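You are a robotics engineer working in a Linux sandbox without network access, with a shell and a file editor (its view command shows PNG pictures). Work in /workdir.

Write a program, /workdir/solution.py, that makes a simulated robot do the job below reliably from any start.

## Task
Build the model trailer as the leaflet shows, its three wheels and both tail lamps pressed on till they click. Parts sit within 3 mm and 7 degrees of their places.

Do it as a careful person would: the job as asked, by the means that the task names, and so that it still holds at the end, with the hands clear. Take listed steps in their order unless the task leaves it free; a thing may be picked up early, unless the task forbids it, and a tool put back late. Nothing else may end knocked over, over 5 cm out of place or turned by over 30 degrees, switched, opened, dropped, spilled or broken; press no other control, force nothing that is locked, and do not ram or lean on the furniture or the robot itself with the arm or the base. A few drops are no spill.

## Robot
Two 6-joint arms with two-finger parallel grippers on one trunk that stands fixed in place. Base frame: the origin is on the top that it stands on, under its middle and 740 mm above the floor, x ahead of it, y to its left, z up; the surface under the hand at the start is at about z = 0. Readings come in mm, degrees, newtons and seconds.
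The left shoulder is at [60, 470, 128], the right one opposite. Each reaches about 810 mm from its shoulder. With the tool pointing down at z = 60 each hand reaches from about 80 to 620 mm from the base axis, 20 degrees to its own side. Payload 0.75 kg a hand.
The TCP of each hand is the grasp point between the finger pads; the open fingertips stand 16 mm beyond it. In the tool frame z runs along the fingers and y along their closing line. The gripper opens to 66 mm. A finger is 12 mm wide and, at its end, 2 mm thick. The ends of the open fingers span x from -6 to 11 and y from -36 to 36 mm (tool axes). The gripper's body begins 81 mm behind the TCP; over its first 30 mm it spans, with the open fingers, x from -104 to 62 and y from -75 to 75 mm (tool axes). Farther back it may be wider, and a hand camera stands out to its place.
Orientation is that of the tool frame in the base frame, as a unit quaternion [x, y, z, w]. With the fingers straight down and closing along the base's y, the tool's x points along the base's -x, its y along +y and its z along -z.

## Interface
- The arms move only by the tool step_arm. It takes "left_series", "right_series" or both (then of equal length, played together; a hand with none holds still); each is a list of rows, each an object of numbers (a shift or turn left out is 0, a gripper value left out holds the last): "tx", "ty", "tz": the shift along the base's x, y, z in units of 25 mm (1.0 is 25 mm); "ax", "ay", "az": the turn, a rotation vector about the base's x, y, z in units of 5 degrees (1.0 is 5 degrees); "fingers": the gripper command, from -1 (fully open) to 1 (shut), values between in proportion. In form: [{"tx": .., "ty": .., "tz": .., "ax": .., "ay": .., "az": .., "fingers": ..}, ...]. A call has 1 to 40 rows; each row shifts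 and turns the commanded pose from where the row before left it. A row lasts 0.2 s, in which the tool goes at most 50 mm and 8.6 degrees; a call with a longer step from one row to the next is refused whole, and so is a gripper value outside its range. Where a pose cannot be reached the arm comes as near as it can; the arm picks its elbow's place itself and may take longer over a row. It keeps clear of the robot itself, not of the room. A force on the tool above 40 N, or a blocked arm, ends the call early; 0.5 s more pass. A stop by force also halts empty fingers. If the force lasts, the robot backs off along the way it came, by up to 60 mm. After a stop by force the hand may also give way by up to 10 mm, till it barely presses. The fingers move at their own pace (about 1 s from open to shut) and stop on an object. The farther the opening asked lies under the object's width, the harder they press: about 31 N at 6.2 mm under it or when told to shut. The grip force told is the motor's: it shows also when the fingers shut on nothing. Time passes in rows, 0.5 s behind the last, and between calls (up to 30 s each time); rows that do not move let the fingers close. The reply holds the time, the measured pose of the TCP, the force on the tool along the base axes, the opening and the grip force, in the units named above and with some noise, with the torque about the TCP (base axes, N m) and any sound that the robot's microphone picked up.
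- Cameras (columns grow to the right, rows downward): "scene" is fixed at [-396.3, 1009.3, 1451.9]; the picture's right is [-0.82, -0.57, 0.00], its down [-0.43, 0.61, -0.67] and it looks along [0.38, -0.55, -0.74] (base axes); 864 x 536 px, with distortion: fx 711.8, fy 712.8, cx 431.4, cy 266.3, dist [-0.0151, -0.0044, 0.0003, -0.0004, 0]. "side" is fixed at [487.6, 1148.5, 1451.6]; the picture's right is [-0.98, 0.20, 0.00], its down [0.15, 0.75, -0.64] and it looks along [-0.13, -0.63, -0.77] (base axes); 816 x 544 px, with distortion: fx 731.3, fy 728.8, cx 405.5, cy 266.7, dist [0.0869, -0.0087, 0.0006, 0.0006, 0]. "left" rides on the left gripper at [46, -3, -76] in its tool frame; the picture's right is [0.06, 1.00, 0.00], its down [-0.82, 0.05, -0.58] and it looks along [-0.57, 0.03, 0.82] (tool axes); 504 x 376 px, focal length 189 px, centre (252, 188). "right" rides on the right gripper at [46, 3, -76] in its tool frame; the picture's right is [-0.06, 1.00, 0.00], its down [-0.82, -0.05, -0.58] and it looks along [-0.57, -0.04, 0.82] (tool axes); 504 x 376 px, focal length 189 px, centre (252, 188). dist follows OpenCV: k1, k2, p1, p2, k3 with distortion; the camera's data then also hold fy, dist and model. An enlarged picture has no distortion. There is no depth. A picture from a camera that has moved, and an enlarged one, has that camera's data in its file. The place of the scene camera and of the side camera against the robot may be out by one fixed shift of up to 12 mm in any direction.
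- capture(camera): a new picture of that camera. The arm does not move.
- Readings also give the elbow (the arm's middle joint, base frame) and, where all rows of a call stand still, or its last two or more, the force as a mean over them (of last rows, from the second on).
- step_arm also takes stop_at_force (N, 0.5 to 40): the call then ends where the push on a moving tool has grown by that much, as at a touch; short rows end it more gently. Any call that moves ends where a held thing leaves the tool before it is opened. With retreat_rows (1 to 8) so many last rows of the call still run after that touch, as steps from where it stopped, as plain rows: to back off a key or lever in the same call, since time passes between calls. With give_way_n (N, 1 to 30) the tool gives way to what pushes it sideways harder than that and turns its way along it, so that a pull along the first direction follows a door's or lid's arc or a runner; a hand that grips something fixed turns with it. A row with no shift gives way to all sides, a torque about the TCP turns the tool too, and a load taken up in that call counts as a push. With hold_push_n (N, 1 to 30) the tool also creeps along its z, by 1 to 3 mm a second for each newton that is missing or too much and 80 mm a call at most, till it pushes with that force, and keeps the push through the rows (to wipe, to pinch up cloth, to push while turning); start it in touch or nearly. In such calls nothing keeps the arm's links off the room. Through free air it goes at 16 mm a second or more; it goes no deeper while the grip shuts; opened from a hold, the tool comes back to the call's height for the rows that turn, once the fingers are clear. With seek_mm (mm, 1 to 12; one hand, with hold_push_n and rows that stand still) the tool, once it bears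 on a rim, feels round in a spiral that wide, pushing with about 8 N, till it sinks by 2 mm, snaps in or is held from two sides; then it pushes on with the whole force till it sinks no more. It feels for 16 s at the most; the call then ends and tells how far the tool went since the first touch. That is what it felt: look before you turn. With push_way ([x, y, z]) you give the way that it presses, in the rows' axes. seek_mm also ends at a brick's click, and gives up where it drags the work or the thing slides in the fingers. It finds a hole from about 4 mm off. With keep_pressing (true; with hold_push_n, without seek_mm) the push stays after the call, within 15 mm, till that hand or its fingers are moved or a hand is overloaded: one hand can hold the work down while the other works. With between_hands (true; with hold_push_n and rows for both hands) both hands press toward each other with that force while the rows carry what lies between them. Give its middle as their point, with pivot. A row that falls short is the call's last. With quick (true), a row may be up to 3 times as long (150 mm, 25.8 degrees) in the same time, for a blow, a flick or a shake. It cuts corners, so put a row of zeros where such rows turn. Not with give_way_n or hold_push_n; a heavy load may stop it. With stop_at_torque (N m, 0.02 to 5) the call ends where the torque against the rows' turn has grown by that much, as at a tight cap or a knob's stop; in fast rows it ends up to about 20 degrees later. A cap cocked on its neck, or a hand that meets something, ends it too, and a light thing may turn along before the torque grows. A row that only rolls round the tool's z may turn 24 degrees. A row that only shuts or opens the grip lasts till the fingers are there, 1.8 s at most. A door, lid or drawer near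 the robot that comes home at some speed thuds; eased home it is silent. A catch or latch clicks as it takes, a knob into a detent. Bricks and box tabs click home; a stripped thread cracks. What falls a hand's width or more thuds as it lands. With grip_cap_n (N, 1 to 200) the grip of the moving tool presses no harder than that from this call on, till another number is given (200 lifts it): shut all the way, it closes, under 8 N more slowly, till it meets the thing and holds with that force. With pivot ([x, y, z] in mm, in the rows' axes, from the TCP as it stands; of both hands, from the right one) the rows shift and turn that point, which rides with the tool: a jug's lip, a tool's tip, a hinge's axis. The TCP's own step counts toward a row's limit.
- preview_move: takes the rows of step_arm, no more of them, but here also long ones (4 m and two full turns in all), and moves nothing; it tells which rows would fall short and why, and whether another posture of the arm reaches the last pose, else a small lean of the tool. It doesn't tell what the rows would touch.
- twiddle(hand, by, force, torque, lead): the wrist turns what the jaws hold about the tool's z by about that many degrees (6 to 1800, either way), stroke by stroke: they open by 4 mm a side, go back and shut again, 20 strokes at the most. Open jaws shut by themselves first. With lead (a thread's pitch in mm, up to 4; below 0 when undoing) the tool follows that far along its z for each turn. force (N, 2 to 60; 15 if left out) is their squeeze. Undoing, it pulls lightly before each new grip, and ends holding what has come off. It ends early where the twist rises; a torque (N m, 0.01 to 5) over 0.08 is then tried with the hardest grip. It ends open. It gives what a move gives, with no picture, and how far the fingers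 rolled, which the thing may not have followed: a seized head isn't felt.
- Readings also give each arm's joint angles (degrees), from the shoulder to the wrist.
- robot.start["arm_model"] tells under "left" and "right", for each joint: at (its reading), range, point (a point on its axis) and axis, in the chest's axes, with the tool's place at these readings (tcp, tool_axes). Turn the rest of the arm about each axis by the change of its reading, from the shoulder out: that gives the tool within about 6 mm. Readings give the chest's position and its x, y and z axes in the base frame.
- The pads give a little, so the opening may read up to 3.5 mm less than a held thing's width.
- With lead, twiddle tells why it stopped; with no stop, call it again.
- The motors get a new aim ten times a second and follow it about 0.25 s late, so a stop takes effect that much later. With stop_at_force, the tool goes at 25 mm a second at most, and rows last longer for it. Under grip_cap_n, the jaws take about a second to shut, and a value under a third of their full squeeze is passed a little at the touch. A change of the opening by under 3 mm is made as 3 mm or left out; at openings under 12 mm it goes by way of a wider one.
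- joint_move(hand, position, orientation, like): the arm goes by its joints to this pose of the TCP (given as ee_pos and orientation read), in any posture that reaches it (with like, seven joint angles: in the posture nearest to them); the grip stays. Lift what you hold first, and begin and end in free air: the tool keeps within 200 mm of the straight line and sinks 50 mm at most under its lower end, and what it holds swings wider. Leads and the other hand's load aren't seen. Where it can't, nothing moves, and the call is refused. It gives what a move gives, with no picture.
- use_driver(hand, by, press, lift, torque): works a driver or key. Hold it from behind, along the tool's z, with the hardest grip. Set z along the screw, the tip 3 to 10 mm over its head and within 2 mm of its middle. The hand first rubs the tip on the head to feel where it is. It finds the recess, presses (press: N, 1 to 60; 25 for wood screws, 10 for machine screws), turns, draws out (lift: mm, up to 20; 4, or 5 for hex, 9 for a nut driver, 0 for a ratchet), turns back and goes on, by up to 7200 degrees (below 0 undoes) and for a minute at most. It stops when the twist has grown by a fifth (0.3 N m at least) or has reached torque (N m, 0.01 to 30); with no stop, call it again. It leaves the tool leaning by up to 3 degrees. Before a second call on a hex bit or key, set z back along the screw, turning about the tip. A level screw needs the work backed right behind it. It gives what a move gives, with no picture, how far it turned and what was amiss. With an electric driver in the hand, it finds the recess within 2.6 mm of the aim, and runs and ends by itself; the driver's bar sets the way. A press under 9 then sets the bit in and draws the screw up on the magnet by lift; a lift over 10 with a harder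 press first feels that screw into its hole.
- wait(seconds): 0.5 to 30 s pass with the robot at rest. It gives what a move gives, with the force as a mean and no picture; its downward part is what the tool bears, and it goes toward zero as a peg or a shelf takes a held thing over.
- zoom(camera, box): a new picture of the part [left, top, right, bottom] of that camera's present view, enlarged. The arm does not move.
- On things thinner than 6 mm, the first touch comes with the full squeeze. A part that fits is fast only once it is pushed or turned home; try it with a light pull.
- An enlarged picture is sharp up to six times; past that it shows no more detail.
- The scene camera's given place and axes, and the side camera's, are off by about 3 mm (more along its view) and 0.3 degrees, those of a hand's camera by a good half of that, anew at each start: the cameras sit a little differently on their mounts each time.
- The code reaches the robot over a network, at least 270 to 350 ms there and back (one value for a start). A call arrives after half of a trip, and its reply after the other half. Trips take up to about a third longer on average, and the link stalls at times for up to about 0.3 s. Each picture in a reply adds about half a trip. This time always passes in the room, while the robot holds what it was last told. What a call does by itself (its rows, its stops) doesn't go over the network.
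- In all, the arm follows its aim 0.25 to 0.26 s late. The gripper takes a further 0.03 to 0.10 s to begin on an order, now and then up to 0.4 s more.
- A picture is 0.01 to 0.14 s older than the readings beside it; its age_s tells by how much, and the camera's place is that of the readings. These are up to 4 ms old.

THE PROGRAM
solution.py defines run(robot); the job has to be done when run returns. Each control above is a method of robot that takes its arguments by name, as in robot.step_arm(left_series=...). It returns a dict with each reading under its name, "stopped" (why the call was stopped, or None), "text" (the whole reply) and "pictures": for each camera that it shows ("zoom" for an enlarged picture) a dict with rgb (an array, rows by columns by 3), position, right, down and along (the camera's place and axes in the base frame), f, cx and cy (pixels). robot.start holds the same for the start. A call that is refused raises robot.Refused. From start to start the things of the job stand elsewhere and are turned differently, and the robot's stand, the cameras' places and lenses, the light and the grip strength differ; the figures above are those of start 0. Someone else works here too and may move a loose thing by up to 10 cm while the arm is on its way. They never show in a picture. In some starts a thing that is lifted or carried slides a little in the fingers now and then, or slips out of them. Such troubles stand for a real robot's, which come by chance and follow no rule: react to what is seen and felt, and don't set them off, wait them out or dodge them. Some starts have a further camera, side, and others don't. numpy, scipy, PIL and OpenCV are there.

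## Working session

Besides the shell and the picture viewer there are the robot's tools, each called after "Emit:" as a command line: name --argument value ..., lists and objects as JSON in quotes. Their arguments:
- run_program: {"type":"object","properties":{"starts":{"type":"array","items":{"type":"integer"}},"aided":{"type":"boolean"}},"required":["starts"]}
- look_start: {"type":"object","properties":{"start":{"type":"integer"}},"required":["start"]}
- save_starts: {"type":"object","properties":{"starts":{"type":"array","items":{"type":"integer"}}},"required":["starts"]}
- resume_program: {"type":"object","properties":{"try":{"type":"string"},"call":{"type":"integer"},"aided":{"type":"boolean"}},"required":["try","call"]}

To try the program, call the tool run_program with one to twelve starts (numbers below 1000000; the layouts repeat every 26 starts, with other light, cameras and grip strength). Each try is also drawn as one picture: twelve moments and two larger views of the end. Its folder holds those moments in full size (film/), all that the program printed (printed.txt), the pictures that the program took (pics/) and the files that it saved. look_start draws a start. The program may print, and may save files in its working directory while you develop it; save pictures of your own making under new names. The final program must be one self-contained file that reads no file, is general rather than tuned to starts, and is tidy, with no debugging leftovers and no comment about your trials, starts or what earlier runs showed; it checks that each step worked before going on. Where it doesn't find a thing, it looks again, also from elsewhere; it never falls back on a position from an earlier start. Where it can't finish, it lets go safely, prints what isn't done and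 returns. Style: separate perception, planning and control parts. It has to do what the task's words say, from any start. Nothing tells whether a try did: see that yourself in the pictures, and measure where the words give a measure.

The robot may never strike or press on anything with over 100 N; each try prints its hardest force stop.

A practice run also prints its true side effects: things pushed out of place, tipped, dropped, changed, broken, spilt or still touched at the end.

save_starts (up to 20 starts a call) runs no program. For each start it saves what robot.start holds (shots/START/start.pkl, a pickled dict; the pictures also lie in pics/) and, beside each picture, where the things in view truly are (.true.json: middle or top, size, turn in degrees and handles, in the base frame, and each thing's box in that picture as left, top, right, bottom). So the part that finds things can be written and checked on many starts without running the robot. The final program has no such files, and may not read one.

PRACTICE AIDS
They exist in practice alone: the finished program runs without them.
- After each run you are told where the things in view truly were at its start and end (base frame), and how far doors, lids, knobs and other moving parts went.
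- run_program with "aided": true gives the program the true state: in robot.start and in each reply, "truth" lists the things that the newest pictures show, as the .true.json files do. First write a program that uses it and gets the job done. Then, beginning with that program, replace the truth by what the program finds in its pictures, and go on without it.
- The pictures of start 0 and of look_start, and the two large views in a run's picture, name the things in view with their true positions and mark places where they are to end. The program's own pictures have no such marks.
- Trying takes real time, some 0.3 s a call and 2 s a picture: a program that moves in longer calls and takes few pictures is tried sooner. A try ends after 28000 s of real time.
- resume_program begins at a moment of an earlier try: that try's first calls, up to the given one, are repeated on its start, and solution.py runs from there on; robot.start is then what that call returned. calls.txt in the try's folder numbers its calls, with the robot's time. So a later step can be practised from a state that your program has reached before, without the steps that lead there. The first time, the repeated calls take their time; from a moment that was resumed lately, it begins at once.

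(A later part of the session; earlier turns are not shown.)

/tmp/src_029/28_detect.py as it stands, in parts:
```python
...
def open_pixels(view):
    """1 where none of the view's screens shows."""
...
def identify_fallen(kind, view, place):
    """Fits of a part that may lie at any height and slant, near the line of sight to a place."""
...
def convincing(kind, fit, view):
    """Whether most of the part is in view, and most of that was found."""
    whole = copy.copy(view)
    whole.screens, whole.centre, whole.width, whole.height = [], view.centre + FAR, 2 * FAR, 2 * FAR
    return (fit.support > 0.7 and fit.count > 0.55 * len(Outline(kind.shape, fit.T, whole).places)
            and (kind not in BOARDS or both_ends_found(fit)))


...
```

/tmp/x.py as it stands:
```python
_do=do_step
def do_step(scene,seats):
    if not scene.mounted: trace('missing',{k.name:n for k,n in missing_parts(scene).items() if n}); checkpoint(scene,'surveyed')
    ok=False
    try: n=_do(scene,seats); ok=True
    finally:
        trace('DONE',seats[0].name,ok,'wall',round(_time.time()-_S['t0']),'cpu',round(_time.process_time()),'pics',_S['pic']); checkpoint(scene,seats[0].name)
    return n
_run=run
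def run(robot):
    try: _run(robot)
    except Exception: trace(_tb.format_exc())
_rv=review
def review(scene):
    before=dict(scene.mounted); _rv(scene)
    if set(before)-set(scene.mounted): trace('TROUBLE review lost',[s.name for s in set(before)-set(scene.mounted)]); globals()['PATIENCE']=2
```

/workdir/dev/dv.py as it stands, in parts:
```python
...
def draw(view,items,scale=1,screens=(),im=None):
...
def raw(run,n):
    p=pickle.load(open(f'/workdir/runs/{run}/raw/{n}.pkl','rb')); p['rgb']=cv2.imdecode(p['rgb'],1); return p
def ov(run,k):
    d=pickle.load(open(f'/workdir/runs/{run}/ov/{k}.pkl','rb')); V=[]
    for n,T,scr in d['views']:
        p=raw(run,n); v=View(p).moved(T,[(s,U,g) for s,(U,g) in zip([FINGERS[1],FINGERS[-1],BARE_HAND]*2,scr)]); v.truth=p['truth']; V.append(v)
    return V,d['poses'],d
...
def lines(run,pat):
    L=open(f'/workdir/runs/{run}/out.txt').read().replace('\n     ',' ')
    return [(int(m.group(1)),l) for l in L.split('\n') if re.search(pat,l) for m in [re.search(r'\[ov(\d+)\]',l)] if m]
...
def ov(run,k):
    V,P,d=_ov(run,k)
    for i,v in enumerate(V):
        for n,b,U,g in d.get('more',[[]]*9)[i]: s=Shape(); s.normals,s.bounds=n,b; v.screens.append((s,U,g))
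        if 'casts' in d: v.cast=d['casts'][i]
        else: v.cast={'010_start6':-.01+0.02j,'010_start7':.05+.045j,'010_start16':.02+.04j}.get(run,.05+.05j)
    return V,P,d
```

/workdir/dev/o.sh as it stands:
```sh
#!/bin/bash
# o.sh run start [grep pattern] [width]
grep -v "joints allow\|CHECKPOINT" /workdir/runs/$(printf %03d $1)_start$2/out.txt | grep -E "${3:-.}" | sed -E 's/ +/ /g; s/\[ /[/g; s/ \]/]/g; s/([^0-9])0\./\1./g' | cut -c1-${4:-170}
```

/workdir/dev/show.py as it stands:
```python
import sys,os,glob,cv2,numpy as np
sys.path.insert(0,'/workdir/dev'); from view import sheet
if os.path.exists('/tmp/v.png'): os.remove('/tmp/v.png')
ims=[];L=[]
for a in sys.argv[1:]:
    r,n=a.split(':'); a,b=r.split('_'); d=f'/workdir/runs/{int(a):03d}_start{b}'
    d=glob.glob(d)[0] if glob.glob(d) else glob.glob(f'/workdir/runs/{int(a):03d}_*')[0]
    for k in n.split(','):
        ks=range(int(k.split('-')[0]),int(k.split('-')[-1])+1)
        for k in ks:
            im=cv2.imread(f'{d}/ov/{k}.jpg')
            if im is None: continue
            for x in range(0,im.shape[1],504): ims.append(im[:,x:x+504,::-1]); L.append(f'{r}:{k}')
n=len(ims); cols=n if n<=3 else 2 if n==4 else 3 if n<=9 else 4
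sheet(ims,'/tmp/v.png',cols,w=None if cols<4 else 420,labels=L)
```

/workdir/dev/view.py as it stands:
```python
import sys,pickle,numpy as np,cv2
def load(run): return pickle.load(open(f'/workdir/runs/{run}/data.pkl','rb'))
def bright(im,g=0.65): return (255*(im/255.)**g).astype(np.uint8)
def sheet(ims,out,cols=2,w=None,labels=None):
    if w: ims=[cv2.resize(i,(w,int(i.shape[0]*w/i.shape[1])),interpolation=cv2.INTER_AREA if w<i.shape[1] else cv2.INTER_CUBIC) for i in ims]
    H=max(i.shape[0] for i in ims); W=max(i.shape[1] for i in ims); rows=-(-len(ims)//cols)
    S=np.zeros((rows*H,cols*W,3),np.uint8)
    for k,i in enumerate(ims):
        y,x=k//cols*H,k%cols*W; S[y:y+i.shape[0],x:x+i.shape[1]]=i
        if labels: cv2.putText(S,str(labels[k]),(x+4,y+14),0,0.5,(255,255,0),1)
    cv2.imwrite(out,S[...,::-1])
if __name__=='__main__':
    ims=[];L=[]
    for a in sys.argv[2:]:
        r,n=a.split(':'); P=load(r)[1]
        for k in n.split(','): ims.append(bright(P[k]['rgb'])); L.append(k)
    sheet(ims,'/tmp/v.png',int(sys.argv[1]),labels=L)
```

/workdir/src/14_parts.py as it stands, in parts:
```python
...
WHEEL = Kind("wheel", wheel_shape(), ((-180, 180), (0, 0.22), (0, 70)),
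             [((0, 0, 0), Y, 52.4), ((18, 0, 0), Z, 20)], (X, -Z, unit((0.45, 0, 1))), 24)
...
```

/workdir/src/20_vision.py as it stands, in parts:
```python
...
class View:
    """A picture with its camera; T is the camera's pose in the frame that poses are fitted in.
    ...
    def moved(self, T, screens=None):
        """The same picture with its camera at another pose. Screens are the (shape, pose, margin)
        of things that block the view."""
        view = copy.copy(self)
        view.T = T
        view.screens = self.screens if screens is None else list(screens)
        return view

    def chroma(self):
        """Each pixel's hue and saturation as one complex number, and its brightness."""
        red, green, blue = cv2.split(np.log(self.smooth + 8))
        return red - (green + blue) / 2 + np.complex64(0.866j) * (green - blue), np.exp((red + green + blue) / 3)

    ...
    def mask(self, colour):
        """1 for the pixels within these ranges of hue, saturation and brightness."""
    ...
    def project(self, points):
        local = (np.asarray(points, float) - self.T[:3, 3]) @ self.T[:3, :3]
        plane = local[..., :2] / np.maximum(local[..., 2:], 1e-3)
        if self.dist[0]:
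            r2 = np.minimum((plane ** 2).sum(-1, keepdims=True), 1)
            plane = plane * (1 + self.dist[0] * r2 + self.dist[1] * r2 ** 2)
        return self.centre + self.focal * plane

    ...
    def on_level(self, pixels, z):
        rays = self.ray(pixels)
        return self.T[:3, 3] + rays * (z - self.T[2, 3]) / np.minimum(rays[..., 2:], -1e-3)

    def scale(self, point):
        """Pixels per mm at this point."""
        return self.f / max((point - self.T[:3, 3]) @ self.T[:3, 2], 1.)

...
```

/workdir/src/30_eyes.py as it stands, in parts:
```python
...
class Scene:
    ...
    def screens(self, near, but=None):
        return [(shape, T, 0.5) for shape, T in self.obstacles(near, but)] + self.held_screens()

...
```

```bash
cd /workdir; cat src/12_models*; dev/o.sh 30 157 "roof rack|gripped|TROUBLE|fallen" 150 | tail -16; dev/o.sh 30 160 "roof rack|gripped|TROUBLE|fallen" 150 | tail -16;  dev/o.sh 30 169 "TEXT|bring|carried|gripped ch|track" 150 | head -12
```

```text
# =============================================================================
# Models: the chassis, the hands and the room
# =============================================================================

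# The chassis frame lies on the table under the middle of the four posts, with x to the rear.
DECK = 47.
AXLE = shift(8, 0, 28)
TRAILER_TOP = 90.
CHASSIS_MIDDLE = np.array([-57, 0, DECK])


def mirrors(sx=(1, -1), sy=(1, -1)):
    return [np.diag([a, b, 1., 1.]) for a in sx for b in sy]


def chassis_shape():
    s = Shape(2.5)
    s.box((-114, -48, 41), (96, 48, DECK), 0.7)
    for y in range(-30, 31, 10):
        s.line((-68, y, DECK + 0.1), (68, y, DECK + 0.1), Z, Z, kind=GROOVE)
    s.pocket((25.5, 17.5), (22.5, 14.5), DECK, 53)
    for M in mirrors():
        s.box((70, 38, DECK), (80, 48, 79), 0.5, "-x -y", M)
        for a, b in ((-5, -2.4), (2.4, 5)):
            s.box((64, 43 + a, DECK), (70, 43 + b, 79), 0.4, "+x", M)
            s.box((75 + a, 32, DECK), (75 + b, 38, 79), 0.4, "+y", M)
        s.rod(2.4, 79, 90, M @ shift(75, 43))
        s.box((33, 48, 41), (45, 74, 45), 0.6, "-y", shift(8) @ M)
        s.rod(2.4, 45, 53, shift(8) @ M @ shift(39, 64))
    for M in mirrors(sx=(1,)):
        s.pocket((10.5, 17.5), (7.5, 15), DECK, 57, M @ shift(-99, 30.5))
        s.box((-7, 0, -7), (7, 53.8, 7), 1.2, "-y", AXLE @ M)
        s.box((87, 32, DECK), (91, 40, 55), 0.5, "", M)
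        for x in (82, -100):
            s.rod(2.5, 2, 41, M @ shift(x, 34))
            s.ring(6, 2, T=M @ shift(x, 34))
    s.box_edges((-13, -13, DECK), (13, 13, 57), 1.0, "-y +y", shift(-99))
    s.ring(10.35, 57, 1, -1, 0.3, T=shift(-99))
    s.block((-13, -13, DECK), (13, 13, 56.7), shift(-99))
    s.box((-191, -6, 35), (-114, 6, 45), 1., "+x -x")
    s.box((-152, -8, 31), (-136, 8, 46.8), 1.2)
    s.ring(6, 2, T=shift(-178))
    s.block((-210, -6, 33), (-191, 6, 54))
    return s


# How far the fingertips stand beyond the TCP, and how wide they open.
TIP, OPEN = 16.2, 66.


def finger_corners(back):
    """The corners of a finger's cross section, so far behind its tip."""
    x0, x1, y0, y1 = -2 - 0.37 * back, 8.1 + 0.19 * back, 0.1 * back, 1.56 + 0.46 * back
    return np.array([(x, y, TIP - back) for x, y in ((x1, y0), (x1, y1), (x0, y1), (x0, y0))])


def finger_shape(side):
    """One finger in the tool frame, with its tip on the middle plane."""
    s = Shape(1.5)
    M = np.diag([1., side, 1., 1.])
    tip, root = finger_corners(0), finger_corners(20)
    faces = unit(np.cross(root - tip, np.roll(tip, -1, 0) - tip))
    s.solid(list(faces) + [Z], [(-FAR, n @ p) for n, p in zip(faces, tip)] + [(-60, TIP)], M)
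    s.block((-20, 6, -56), (28, 26, -42), M)
    for k in range(4):
        s.line(tip[k], root[k], faces[k - 1], faces[k], T=M)
        s.line(tip[k - 1], tip[k], faces[k - 1], Z, T=M, weight=2)
    return s


def hand_shape(camera):
    """The gripper's rail, its bracket and the wrist, with or without the camera."""
    s = Shape()
    if camera:
        s.block((25, -22, -125), (64, 22, -66))
    s.block((-25, -75, -112), (25, 75, -81))
    s.block((-104, -30, -140), (0, 30, -85))
    s.block((-35, -35, -230), (35, 35, -112))
    return s


def room_shape(stand):
    """What stands round the job: the trunk, the arms' bases, any wall beside the table, and the
    leaflet's stand with its foot at this x."""
    s = Shape()
    s.drum(26, 0, 1000)
    s.drum(54, 0, 60)
    for side in (1, -1):
        s.drum(65, 0, 170, shift(60, 470 * side))
        s.drum(104, 0, 94, shift(60, 470 * side))
        s.solid([side * Y], [(625, FAR)])
    s.solid([unit((1, 0, -0.4)), Y, Z], [(0, FAR), (-300, 280), (0, 340)], shift(stand))
    return s


CHASSIS = chassis_shape()
FINGERS = {side: finger_shape(side) for side in (1, -1)}
HAND, BARE_HAND = hand_shape(True), hand_shape(False)


#930 1420s === plan roof rack roof rack right 39.43 10 [. . -1.] [71. 38. 59. -2. 81. -20.]
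#933 1432s refit roof rack .87 [1.02 .26 .55 .09 .04 -.09] bottom 14.88 [ov215]
#936 1436s refit roof rack .90 [-.3 .03 -.07 .01 -.04 -.07] bottom 14.83 [ov216]
#938 1441s gripped 9.00 10 miss [.52 .76 .32] [.72 .84 .62]
#940 1444s TROUBLE the robot stopped: stopped in row 7 (right hand): the held thing left the tool; the commanded pose is now the measured one 
#954 1468s found roof rack .95 [404.01 -341.32 20.95] [-. . 1.] [ov218]
#954 1468s === plan roof rack roof rack right 39.43 10 [. . -1.] [71. 38. 59. -2. 81. -20.]
#956 1473s refit roof rack .86 [.2 -.32 .5 .05 .04 -.1] bottom 14.87 [ov220]
#959 1477s refit roof rack .89 [-.1 .04 -.03 -.06 .01 -.02] bottom 14.83 [ov221]
#961 1482s gripped 9.00 10 miss [.52 .41 -.29] [.73 .95 .23]
#985 1512s ENTER roof rack 0 sunk 5.50 [-.32 .36 -.09]
#1000 1528s inspect roof rack .90 off [.67 .57 .26 .16 -.14 -.07] .90 [.68 .58 .26 .18 -.15 -.07] [.91 .75] [ov228]
#1000 1528s DONE roof rack True wall 2416 cpu 173 pics 574
#1008 1538s review roof rack .93 100 [.04 .14 .04 .09 -.05 -.04]
#1016 1557s gripped 49.00 50 miss [.9 1.07 1.67] [-.92 -1.34 -1.27]
#1063 1609s review roof rack .95 73 [.06 .28 .04 .22 -.04 -.07]
#908 1469s === plan roof rack roof rack right 39.43 10 [. . -1.] [69. 37. 61. . 83. -21.]
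#911 1482s refit roof rack .91 [1.54 .56 1. .02 .03 -.11] bottom 15.25 [ov211]
#914 1486s refit roof rack .89 [-.04 .08 -.23 -.02 -.07 -.11] bottom 14.96 [ov212]
#917 1493s gripped 8.80 10 miss [1.6 .78 .12] [-.1 -.12 .42]
#919 1496s TROUBLE the robot stopped: stopped in row 8 (right hand): the held thing left the tool; the commanded pose is now the measured one 
#933 1521s found roof rack .94 [395.4 -327.97 21.44] [-. . 1.] [ov214]
#933 1521s === plan roof rack roof rack right 39.43 10 [. . -1.] [69. 37. 61. . 83. -21.]
#935 1527s refit roof rack .90 [.57 .23 .54 .05 -. .04] bottom 15.44 [ov216]
#938 1531s refit roof rack .88 [-.05 -.04 -.29 -.03 -.08 -.] bottom 15.12 [ov217]
#941 1537s gripped 8.80 10 miss [.75 1.08 .36] [.45 .48 .45]
#970 1573s ENTER roof rack 0 sunk 4.48 [-.01 -.14 .02]
#985 1590s inspect roof rack .93 off [-.24 .7 -.18 .01 .05 .04] .93 [-.25 .71 -.19 .02 .05 .04] [.92 .8] [ov225]
#985 1590s DONE roof rack True wall 2382 cpu 174 pics 556
#993 1600s review roof rack .96 100 [-.02 .22 .07 .16 .02 -.07]
#1001 1620s gripped 48.80 50 miss [1.35 .6 .22] [-.25 -.51 .61]
#1043 1672s review roof rack .95 73 [-.06 .29 .05 .25 -. -.09]
#95 182s bring left 51 [. . -1.] 39 [245. 22. 10.] 180.00
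#99 195s track left .91 666 [-.28 -.12 .06 .05 .16 -.03] [ov57]
#103 204s gripped chassis 50.80 [-.15 .39 -.47 .1 -.07 -.01]
#105 212s TEXT stopped in row 22 (left hand): the held thing left the tool; the commanded pose is now the measured one 
#106 213s carried .00 [-1.5 1.8 -1.6]
#110 219s track left .91 686 [6.09 7.99 .17 -.01 -.12 -9.19] [ov58]
#110 219s bring right 51 [. . -1.] 14 [245. 22. 10.] 180.00
#114 230s track right .92 675 [-.71 .15 -.36 .11 -. .37] [ov59]
#118 238s gripped chassis 50.60 [-.28 -.75 -.65 -.13 -.02 -.08]
#120 244s carried 50.80 [-6.2 -14.7 -3.3]
#125 251s track right .93 659 [-.27 -.24 -.56 .11 -.04 -.48] [ov60]
#139 287s track right .92 676 [.34 .2 .15 .06 -.03 .01] [ov63]
```

```bash
cd /workdir; python dev/show.py 30_157:215,216,218,224; ls runs/030_start157/film | head -20
```

```text
00_0s.png
01_59s.png
02_100s.png
03_161s.png
04_239s.png
05_375s.png
06_522s.png
07_769s.png
08_903s.png
09_1143s.png
10_1340s.png
11_1625s.png
```

View /tmp/v.png

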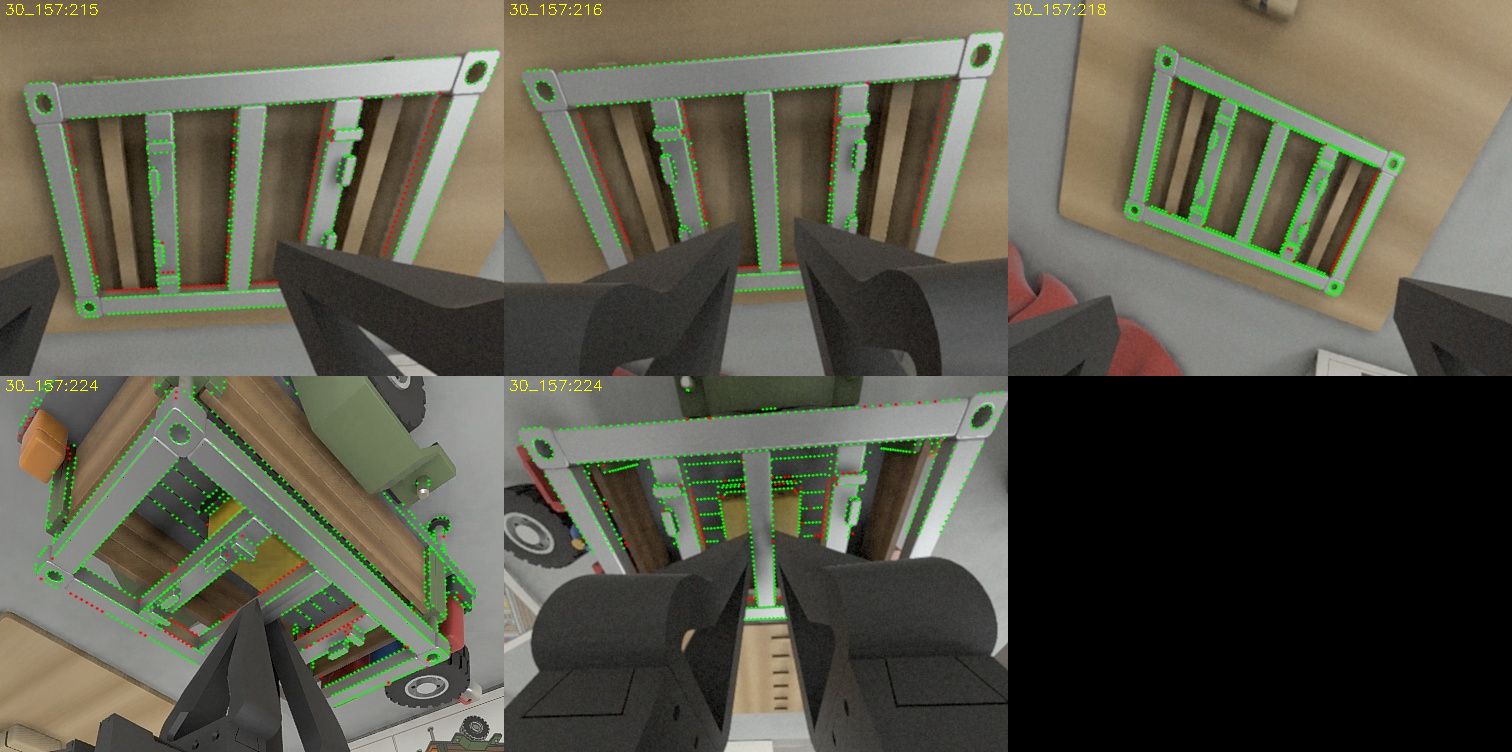

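View /workdir/runs/030_start157/film.png

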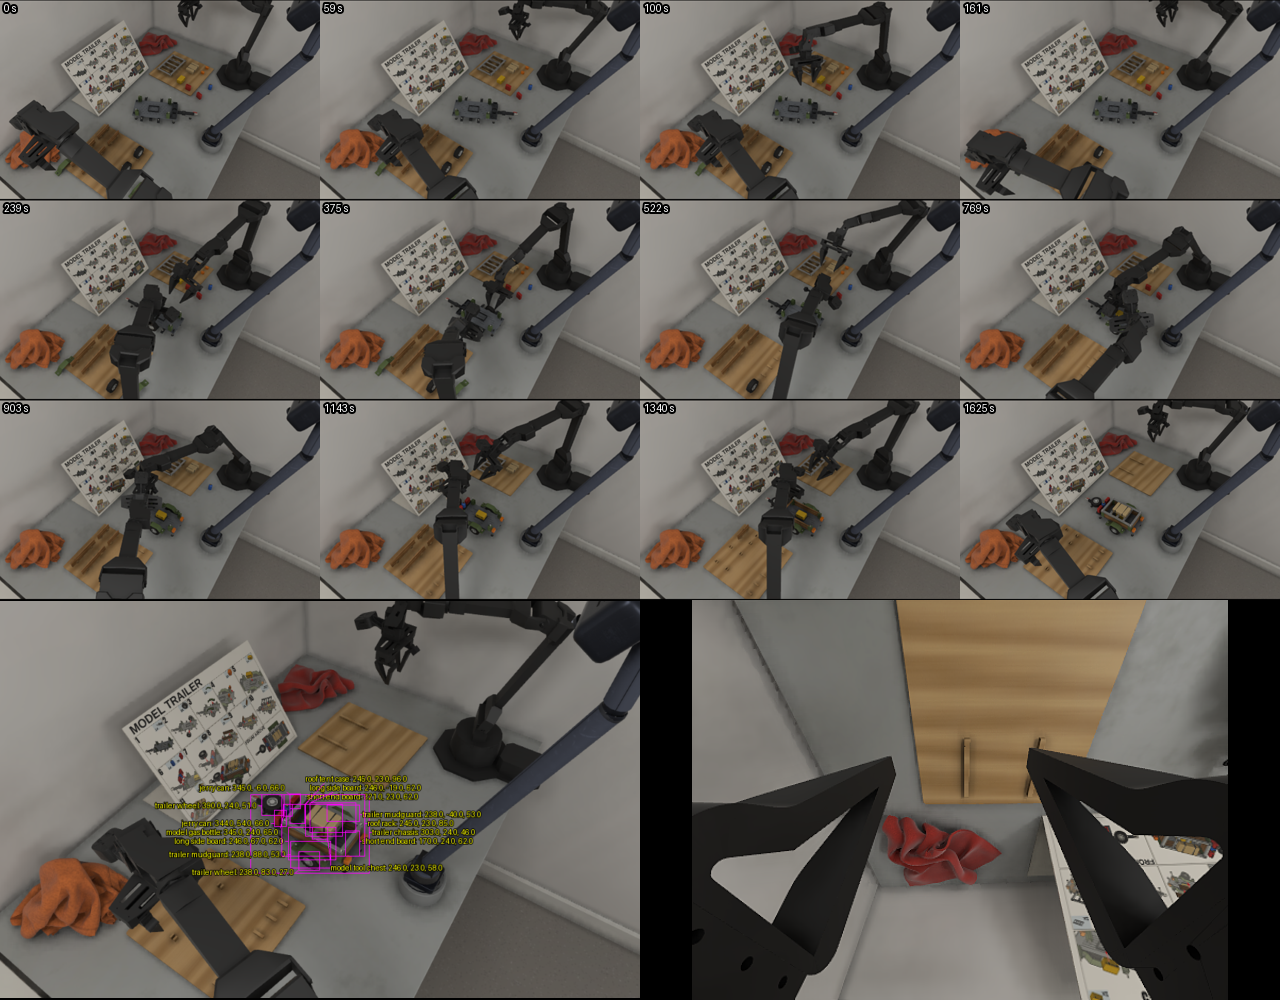

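```bash
cd /workdir; grep -n "def sweep" src/*; grep -n "glossy" src/* | wc -l; sed -n 1,58p src/34_routes*; sed -n 76,111p src/34_routes*; ls dev; ls /tmp/x*.py
```

```text
src/34_routes.py:89:    def sweep(a, b, height):
src/50_handling.py:115:def sweep(scene, kinds):
5
# =============================================================================
# Planning: clear ways for the hands
# =============================================================================

DOWN = np.diag([-1., 1, -1, 1])
LOOSE_TOP = 60.
HAND_POINTS = np.vstack([lattice((-25, 25), (-75, -40, 0, 40, 75), (-81, -111)),
                         lattice((-104, -65), (-30, 0, 30), (-85, -140)),
                         lattice((62,), (-20, 20), (-68, -111)),
                         lattice((-35, 35), (-35, 35), (-150, -190, -230))])


@functools.lru_cache(64)
def finger_points(gap, backs=(0, 3, 7, 12, 18, 25, 33, 42, 52, 62)):
    corners = np.array([finger_corners(back) for back in backs])
    points = np.concatenate([corners + share * (corners[:, ::-1] - corners) for share in (0, 0.2, 0.4)])
    points = points.reshape(-1, 3) + Y * gap / 2
    return np.vstack([points, points * (1, -1, 1)])


@functools.lru_cache(64)
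def hand_points(gap):
    fingers = np.vstack([finger_corners(back) for back in (0, 30, 60)]) + Y * gap / 2
    return np.vstack([HAND_POINTS, fingers, fingers * (1, -1, 1)])


def within_reach(arm, T, reach=594.):
    """T, drawn toward the shoulder as far as the arm's length asks."""
    wrist = apply(T, -LINKS[5][:3, 3]) - arm.shoulder
    excess = norm(wrist[:2]) - np.sqrt(max(reach ** 2 - wrist[2] ** 2, 0))
    return shift(*-max(excess, 0) * unit(wrist[:2])) @ T


def bodies_apart(A, B):
    """How far the body of a hand at either pose is from an open hand at the other."""
    return min(HAND.clearance(apply(T, hand_points(OPEN))).min() for T in (inv(A) @ B, inv(B) @ A))


def hands_apart(A, B):
    """How far two open hands at these poses are from each other."""
    return min(bodies_apart(A, B), cdist(apply(A, hand_points(OPEN)), apply(B, hand_points(OPEN))).min() - 5)


def elbow_room(arm, T, load=()):
    """How far the hand at T, with these points of its load, is from the room and the other hand."""
    points = apply(T, np.vstack([hand_points(arm.gap), *load]))
    others = apply(arm.other.tool, hand_points(arm.other.gap))
    return min(arm.rig.room.clearance(points).min(), cdist(points, others).min() - 5, hands_apart(T, arm.other.tool))


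def viewpoint(arm, target, bearing, slant, distance, roll=0., offset=20.):
    """The tool pose whose camera sees a target at offset degrees from the fingers' direction. It
    looks slant degrees off the vertical and bearing degrees off the line from the shoulder."""
    line = np.asarray(target, float) - arm.shoulder
    sight = rot_z(np.arctan2(line[1], line[0]) / RAD + bearing) @ rot_y(-slant) @ DOWN @ rot_z(roll)
    return shift(*target) @ sight @ shift(z=-distance) @ rot_y(offset) @ shift(*-arm.calibration.mount[:3, 3])




def route(arm, goal, floor, load=()):
    """Joint angles that lead to a pose: up till everything is above floor, across, and down."""
    points = np.vstack([hand_points(OPEN), *load])

    def raised(T, height):
        return within_reach(arm, shift(z=max(0, height - apply(T, points)[:, 2].min())) @ T)

    def rise(T, height):
        lift = raised(T, height)[2, 3] - T[2, 3]
        return [arm.joints(within_reach(arm, shift(z=z) @ T)) for z in np.linspace(0, lift, int(lift / 20 + 1.99))[1:]]

    def sweep(a, b, height):
        count = int((np.abs(b - a) / (4, 4, 5, 7, 7, 7)).max()) + 1
        path = []
        for q in np.linspace(a, b, count + 1)[1:]:
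            higher = arm.joints(raised(arm.calibration.tool(q), height - 3))
            path.append(q + wrap(higher - q))
        return path

    best = None
    for height, tuck in ((0, 0), (0, 25), (50, 0), (50, 25), (50, 45), (120, 45)):
        up = [arm.q] + rise(arm.tool, floor + height)
        down = rise(goal, floor + height)[::-1] + [arm.joints(goal)]
        middle = (up[-1] + down[0]) / 2 + np.array([0, -0.8, 1, 0, -0.2, 0]) * tuck
        across = sweep(up[-1], middle, floor + height) + sweep(middle, down[0], floor + height)
        room = [min(elbow_room(arm, arm.calibration.tool(q), load), 15 + 5 * leeway(arm.shoulder, q))
                for q in [up[-1]] + across]
        if best is None or min(room) > best[0]:
            best = min(room), up[1:] + across + down[1:]
        if min(room) >= min(15, room[0], room[-1]) - 1:
            break
    return best[1]


__pycache__
clicks.py
drift.py
dv.py
ent.py
f.sh
final.py
g.pkl
hooks.py
jl.py
lib0.py
meas.py
mk.sh
mon.sh
names.py
near.py
o.sh
plansim.py
pm.py
show.py
sub.py
truth.py
view.py
x_full.py
/tmp/x.py
/tmp/x1.py
/tmp/x2.py
/tmp/x3.py
/tmp/xd.py
/tmp/xf.py
```

```bash
cd /workdir; sed -n 60,200p dev/hooks.py; sed -n 9,30p /tmp/x.py; ls runs/030_start167 | head -30; for r in runs/02[4-7]_*; do echo "$r $(grep -c 'fallen' $r/out.txt 2>/dev/null) $(grep 'fallen' $r/out.txt 2>/dev/null| awk '{print $4}' | sort | uniq -c | tr -s ' \n' ' ')"; done | awk '$2>0'
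```

```text
    def persistent_load(self,p):
        if p[0]=='kind': return [k for k in globals().values() if isinstance(k,Kind) and k.name==p[1]][0]
        if p[0]=='seat': return [k for k in SEATS if k.name==p[1]][0]
        return globals()[p[1]] if p[0]=='class' else _S.get('robot')
def checkpoint(b,name):
    rig=b.arms[0].rig; _S['robot']=rig.robot; _os.makedirs('cp',exist_ok=True)
    _S.setdefault('fixed',{c:View(p) for c,p in rig.robot.start.get('pictures',{}).items() if c in('side','scene')})
    for v in list(_S['fixed'].values())+[a.lens for a in rig.arms]: v.rgb=v.smooth=v.tones=None
    with open(f"cp/{_S['n']}.pkl",'wb') as f: _P(f).dump((b,{k:_S[k] for k in('n','t','fixed','truth')}))
    trace('CHECKPOINT',name)
def restore(robot,run,n):
    _S['robot']=robot
    b,s=_U(open(f'/workdir/runs/{run}/cp/{n}.pkl','rb')).load(); _S.update(s)
    for a in b.arms: a.stops=getattr(a,'stops',[])
    return b
_NAMES={'wheel':'trailer wheel','mudguard':'trailer mudguard','tool chest':'model tool chest','jerry can':'jerry can','gas bottle':'model gas bottle','long board':'long side board','short board':'short end board','roof rack':'roof rack','tent case':'roof tent case'}
_run=run
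def run(robot):
    try: _run(robot)
    except Exception: trace(_tb.format_exc())
_rv=review
def review(scene):
    before=dict(scene.mounted); _rv(scene)
    if set(before)-set(scene.mounted): trace('TROUBLE review lost',[s.name for s in set(before)-set(scene.mounted)]); globals()['PATIENCE']=2
calls.txt
cp
film
film.png
log.pkl
out.txt
ov
pics
printed.txt
raw
solution.py
runs/026_start104 6  1 long 2 short 1 tail 2 wheel 
runs/026_start106 1  1 short 
runs/026_start110 10  1 long 9 tent 
runs/026_start111 6  1 jerry 1 long 4 short 
runs/026_start114 14  1 jerry 7 long 1 mudguard 5 short 
runs/026_start119 29  2 long 10 mudguard 17 short 
runs/026_start120 17  6 jerry 2 long 9 short 
runs/026_start122 41  1 long 4 short 35 tent 1 wheel 
runs/027_start67 48  48 tool 
runs/027_start68 48  48 tool 
runs/027_start69 47  47 tool 
runs/027_start70 48  48 tool 
runs/027_start80 48  48 tool 
runs/027_start81 48  48 tool 
runs/027_start83 47  47 tool 
runs/027_start86 48  48 tool 
runs/027_start87 88  88 tool 
runs/027_start90 46  46 tool 
runs/027_start91 48  48 tool 
```

```bash
cd /workdir; cat > /tmp/t51.py <<'EOF'
exec(open('/workdir/dev/dv.py').read())
W=[]
for run in ['030_start167','026_start104','026_start122','022_start37']:
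    last=-9
    for k,l in lines(run,'fallen wheel'):
        if k!=last+1:
            V,P,d=ov(run,k); n=d['views'][0][0]
            v=View(raw(run,n-1),V[0].cast).moved(V[0].T,V[0].screens[:6]); W.append((run,k,v))
        last=k
print([(r,k) for r,k,_ in W])
if __name__=='__main__':
  ims=[]
  for run,k,v in W[:7]+W[-3:]:
    ch,li=v.chroma(); im=np.zeros_like(v.rgb)+200; grey=np.abs(ch-v.cast)<0.22
    for t,c in((70,(0,0,255)),(56,(0,200,0)),(45,(255,200,0)),(36,(255,0,0)),(28,(0,0,0))): im[(li<t)&grey]=c
    ims+=[cv2.resize(bright(v.rgb),(400,300)),cv2.resize(im,(400,300))]
  cv2.imwrite('/tmp/v.png',np.vstack([np.hstack(ims[i:i+4]) for i in range(0,20,4)])[...,::-1])
EOF
python /tmp/t51.py
```

```text
[('030_start167', 77), ('030_start167', 85), ('030_start167', 91), ('030_start167', 97), ('030_start167', 476), ('030_start167', 481), ('030_start167', 487), ('030_start167', 500), ('030_start167', 507), ('030_start167', 514), ('030_start167', 519), ('030_start167', 644), ('030_start167', 651), ('030_start167', 657), ('030_start167', 670), ('030_start167', 676), ('030_start167', 682), ('030_start167', 696), ('030_start167', 702), ('030_start167', 708), ('030_start167', 722), ('030_start167', 729), ('030_start167', 735), ('026_start104', 69), ('026_start122', 213)]
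```

View /tmp/v.png

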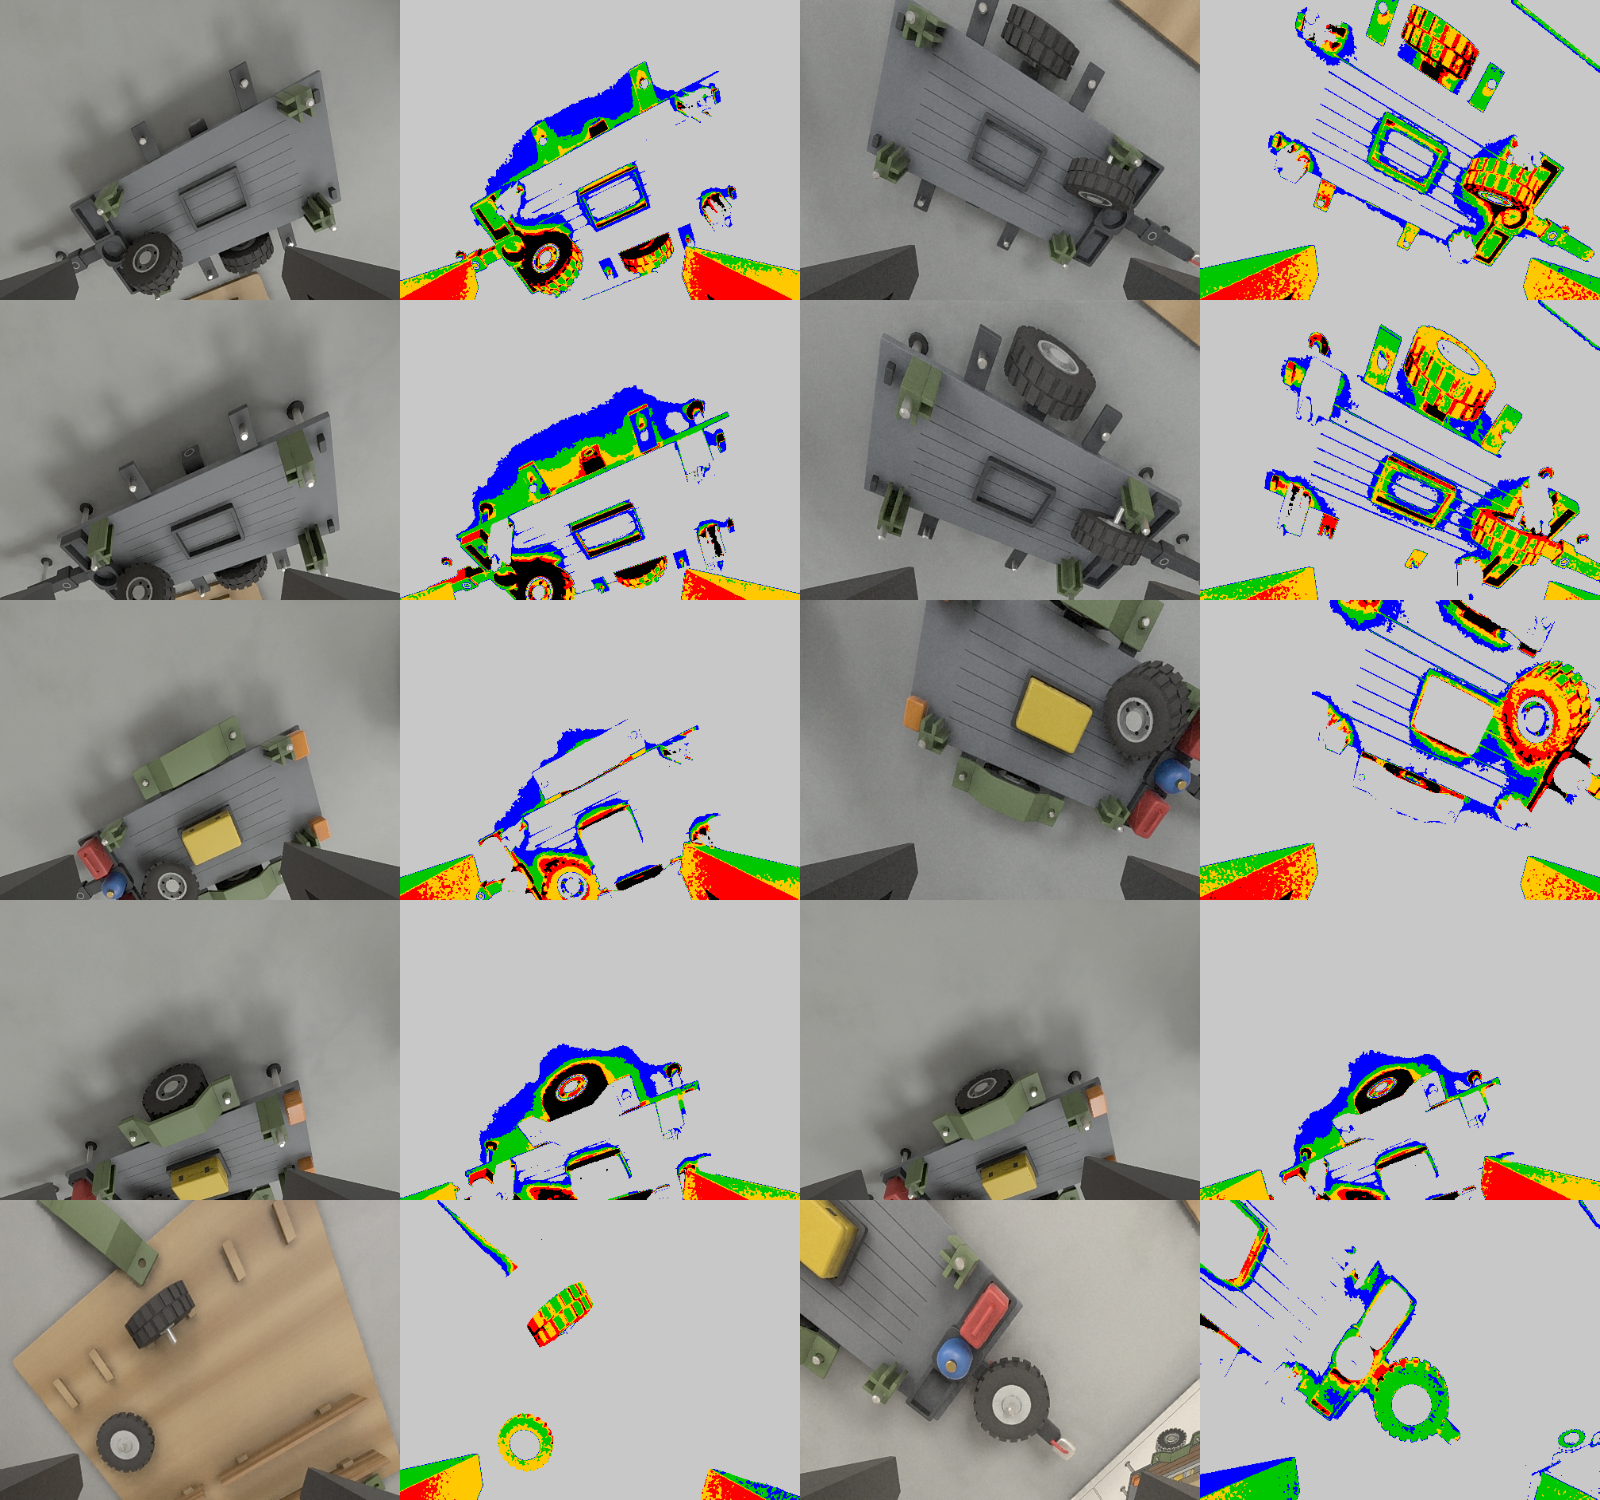

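```bash
cd /workdir; cat > /tmp/t52.py <<'EOF'
__name__='x'; exec(open('/tmp/t51.py').read())
def dark_places(kind, view, free, height):
    size = kind.radius * view.scale(view.on_level(np.array([view.width, view.height]) / 2, height))
    dark = view.mask(kind.shape.colour) * free * np.log(90 / view.chroma()[1])
    dark = cv2.GaussianBlur(dark, (0, 0), 0.55 * size, borderType=cv2.BORDER_CONSTANT)
    peaks = np.argwhere((dark == cv2.dilate(dark, np.ones((15, 15)))) & (dark > 0.2))
    return [(dark[tuple(p)],view.on_level(p[::-1], height)) for p in sorted(peaks, key=lambda p: -dark[tuple(p)])]
ims=[]
for run,k,v in W[:9]+W[-2:]:
    t=time.time(); P=dark_places(WHEEL,v,open_pixels(v),30); im=bright(v.rgb).copy()
    for s,p in P[:3]:
        c=v.project(p).astype(int); cv2.circle(im,tuple(map(int,c)),4,(255,255,0),-1); 
        fits=identify_fallen(WHEEL,v,p); f=max(fits,key=lambda f:f.score*(0.5+convincing(WHEEL,f,v)))
        draw(v,[(WHEEL.shape,f.T)],im=im); cv2.putText(im,f'{s:.2f} {f.support:.2f}',tuple(map(int,c+6)),0,0.6,(255,255,0),2)
        print(k,round(s,2),round(f.support,2),f.count,f.T[:3,3],f.T[:3,2],round(time.time()-t))
    ims.append(cv2.resize(im,(400,300)))
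ims+=[0*ims[0]]
cv2.imwrite('/tmp/v.png',np.vstack([np.hstack(ims[i:i+4]) for i in range(0,12,4)])[...,::-1])
EOF
python /tmp/t52.py | tail -n +2
```

```text
77 0.86 1.05 185 [315.    30.97  71.48] [ 0.06 -0.9   0.44] 16
77 0.49 0.85 148 [239.32  87.47  24.5 ] [ 0.01 -0.94 -0.33] 32
77 0.36 0.57 152 [256.24 -48.58  45.46] [ 0.07  1.   -0.05] 47
85 0.78 0.74 153 [332.91  38.56  79.55] [0.86 0.01 0.51] 14
85 0.71 0.99 167 [240.22  83.39  27.34] [-0.01 -1.    0.01] 28
85 0.25 0.55 83 [182.39  71.05  68.92] [-0.87  0.5   0.06] 42
91 0.67 1.02 108 [327.42  33.91  60.76] [-0.67 -0.25  0.7 ] 14
91 0.54 0.76 153 [265.87  -6.08 -16.11] [-0.06  0.84  0.53] 27
91 0.38 0.61 158 [227.01 -14.68 104.  ] [-0.96  0.2  -0.18] 42
97 0.62 1.08 146 [240.66  82.32  25.64] [ 0.01  1.   -0.  ] 15
97 0.61 0.9 147 [316.48  32.29  71.38] [ 0.08 -0.91  0.41] 29
97 0.33 0.77 145 [248.73  14.87  43.65] [ 0.05  0.96 -0.27] 45
476 0.55 0.96 108 [288.36  27.61 101.88] [-0.7  -0.2   0.69] 16
476 0.31 0.59 153 [233.76  77.74  19.65] [ 0.01 -0.9  -0.44] 32
476 0.24 0.66 156 [242.61   9.89  42.31] [0.04 0.94 0.34] 47
481 0.71 0.92 199 [294.7   43.36  75.48] [ 0.58  0.53 -0.62] 15
481 0.47 0.57 84 [240.76  73.84 101.03] [0.07 1.   0.01] 30
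481 0.31 0.42 131 [229.26   4.27 139.25] [-0.03  1.   -0.08] 45
487 0.7 1.02 185 [235.75 -45.39  26.5 ] [-0.01 -1.    0.01] 14
487 0.29 0.45 98 [266.86 -41.13  98.36] [ 0.96 -0.24  0.12] 28
500 0.54 0.76 141 [285.25  13.97  92.54] [0.01 0.99 0.1 ] 16
500 0.31 0.53 129 [222.83  27.81  96.34] [-0.99 -0.11 -0.06] 30
500 0.25 0.52 152 [241.82  15.38  61.61] [0.   0.99 0.12] 44
507 0.72 0.94 175 [295.31  49.96  75.6 ] [ 0.62  0.56 -0.55] 15
507 0.65 1.05 163 [296.7   50.65  71.95] [-0.6  -0.57  0.56] 29
507 0.31 0.72 66 [259.07  89.55  23.68] [-0.2   0.92  0.35] 46
69 0.41 1.14 156 [239.46 307.47  30.51] [-1.    0.   -0.02] 16
69 0.27 1.21 185 [301.87 222.52  14.74] [-0.01  0.02  1.  ] 32
213 0.39 1.14 185 [388.21  23.64  55.46] [0.01 0.01 1.  ] 17
```

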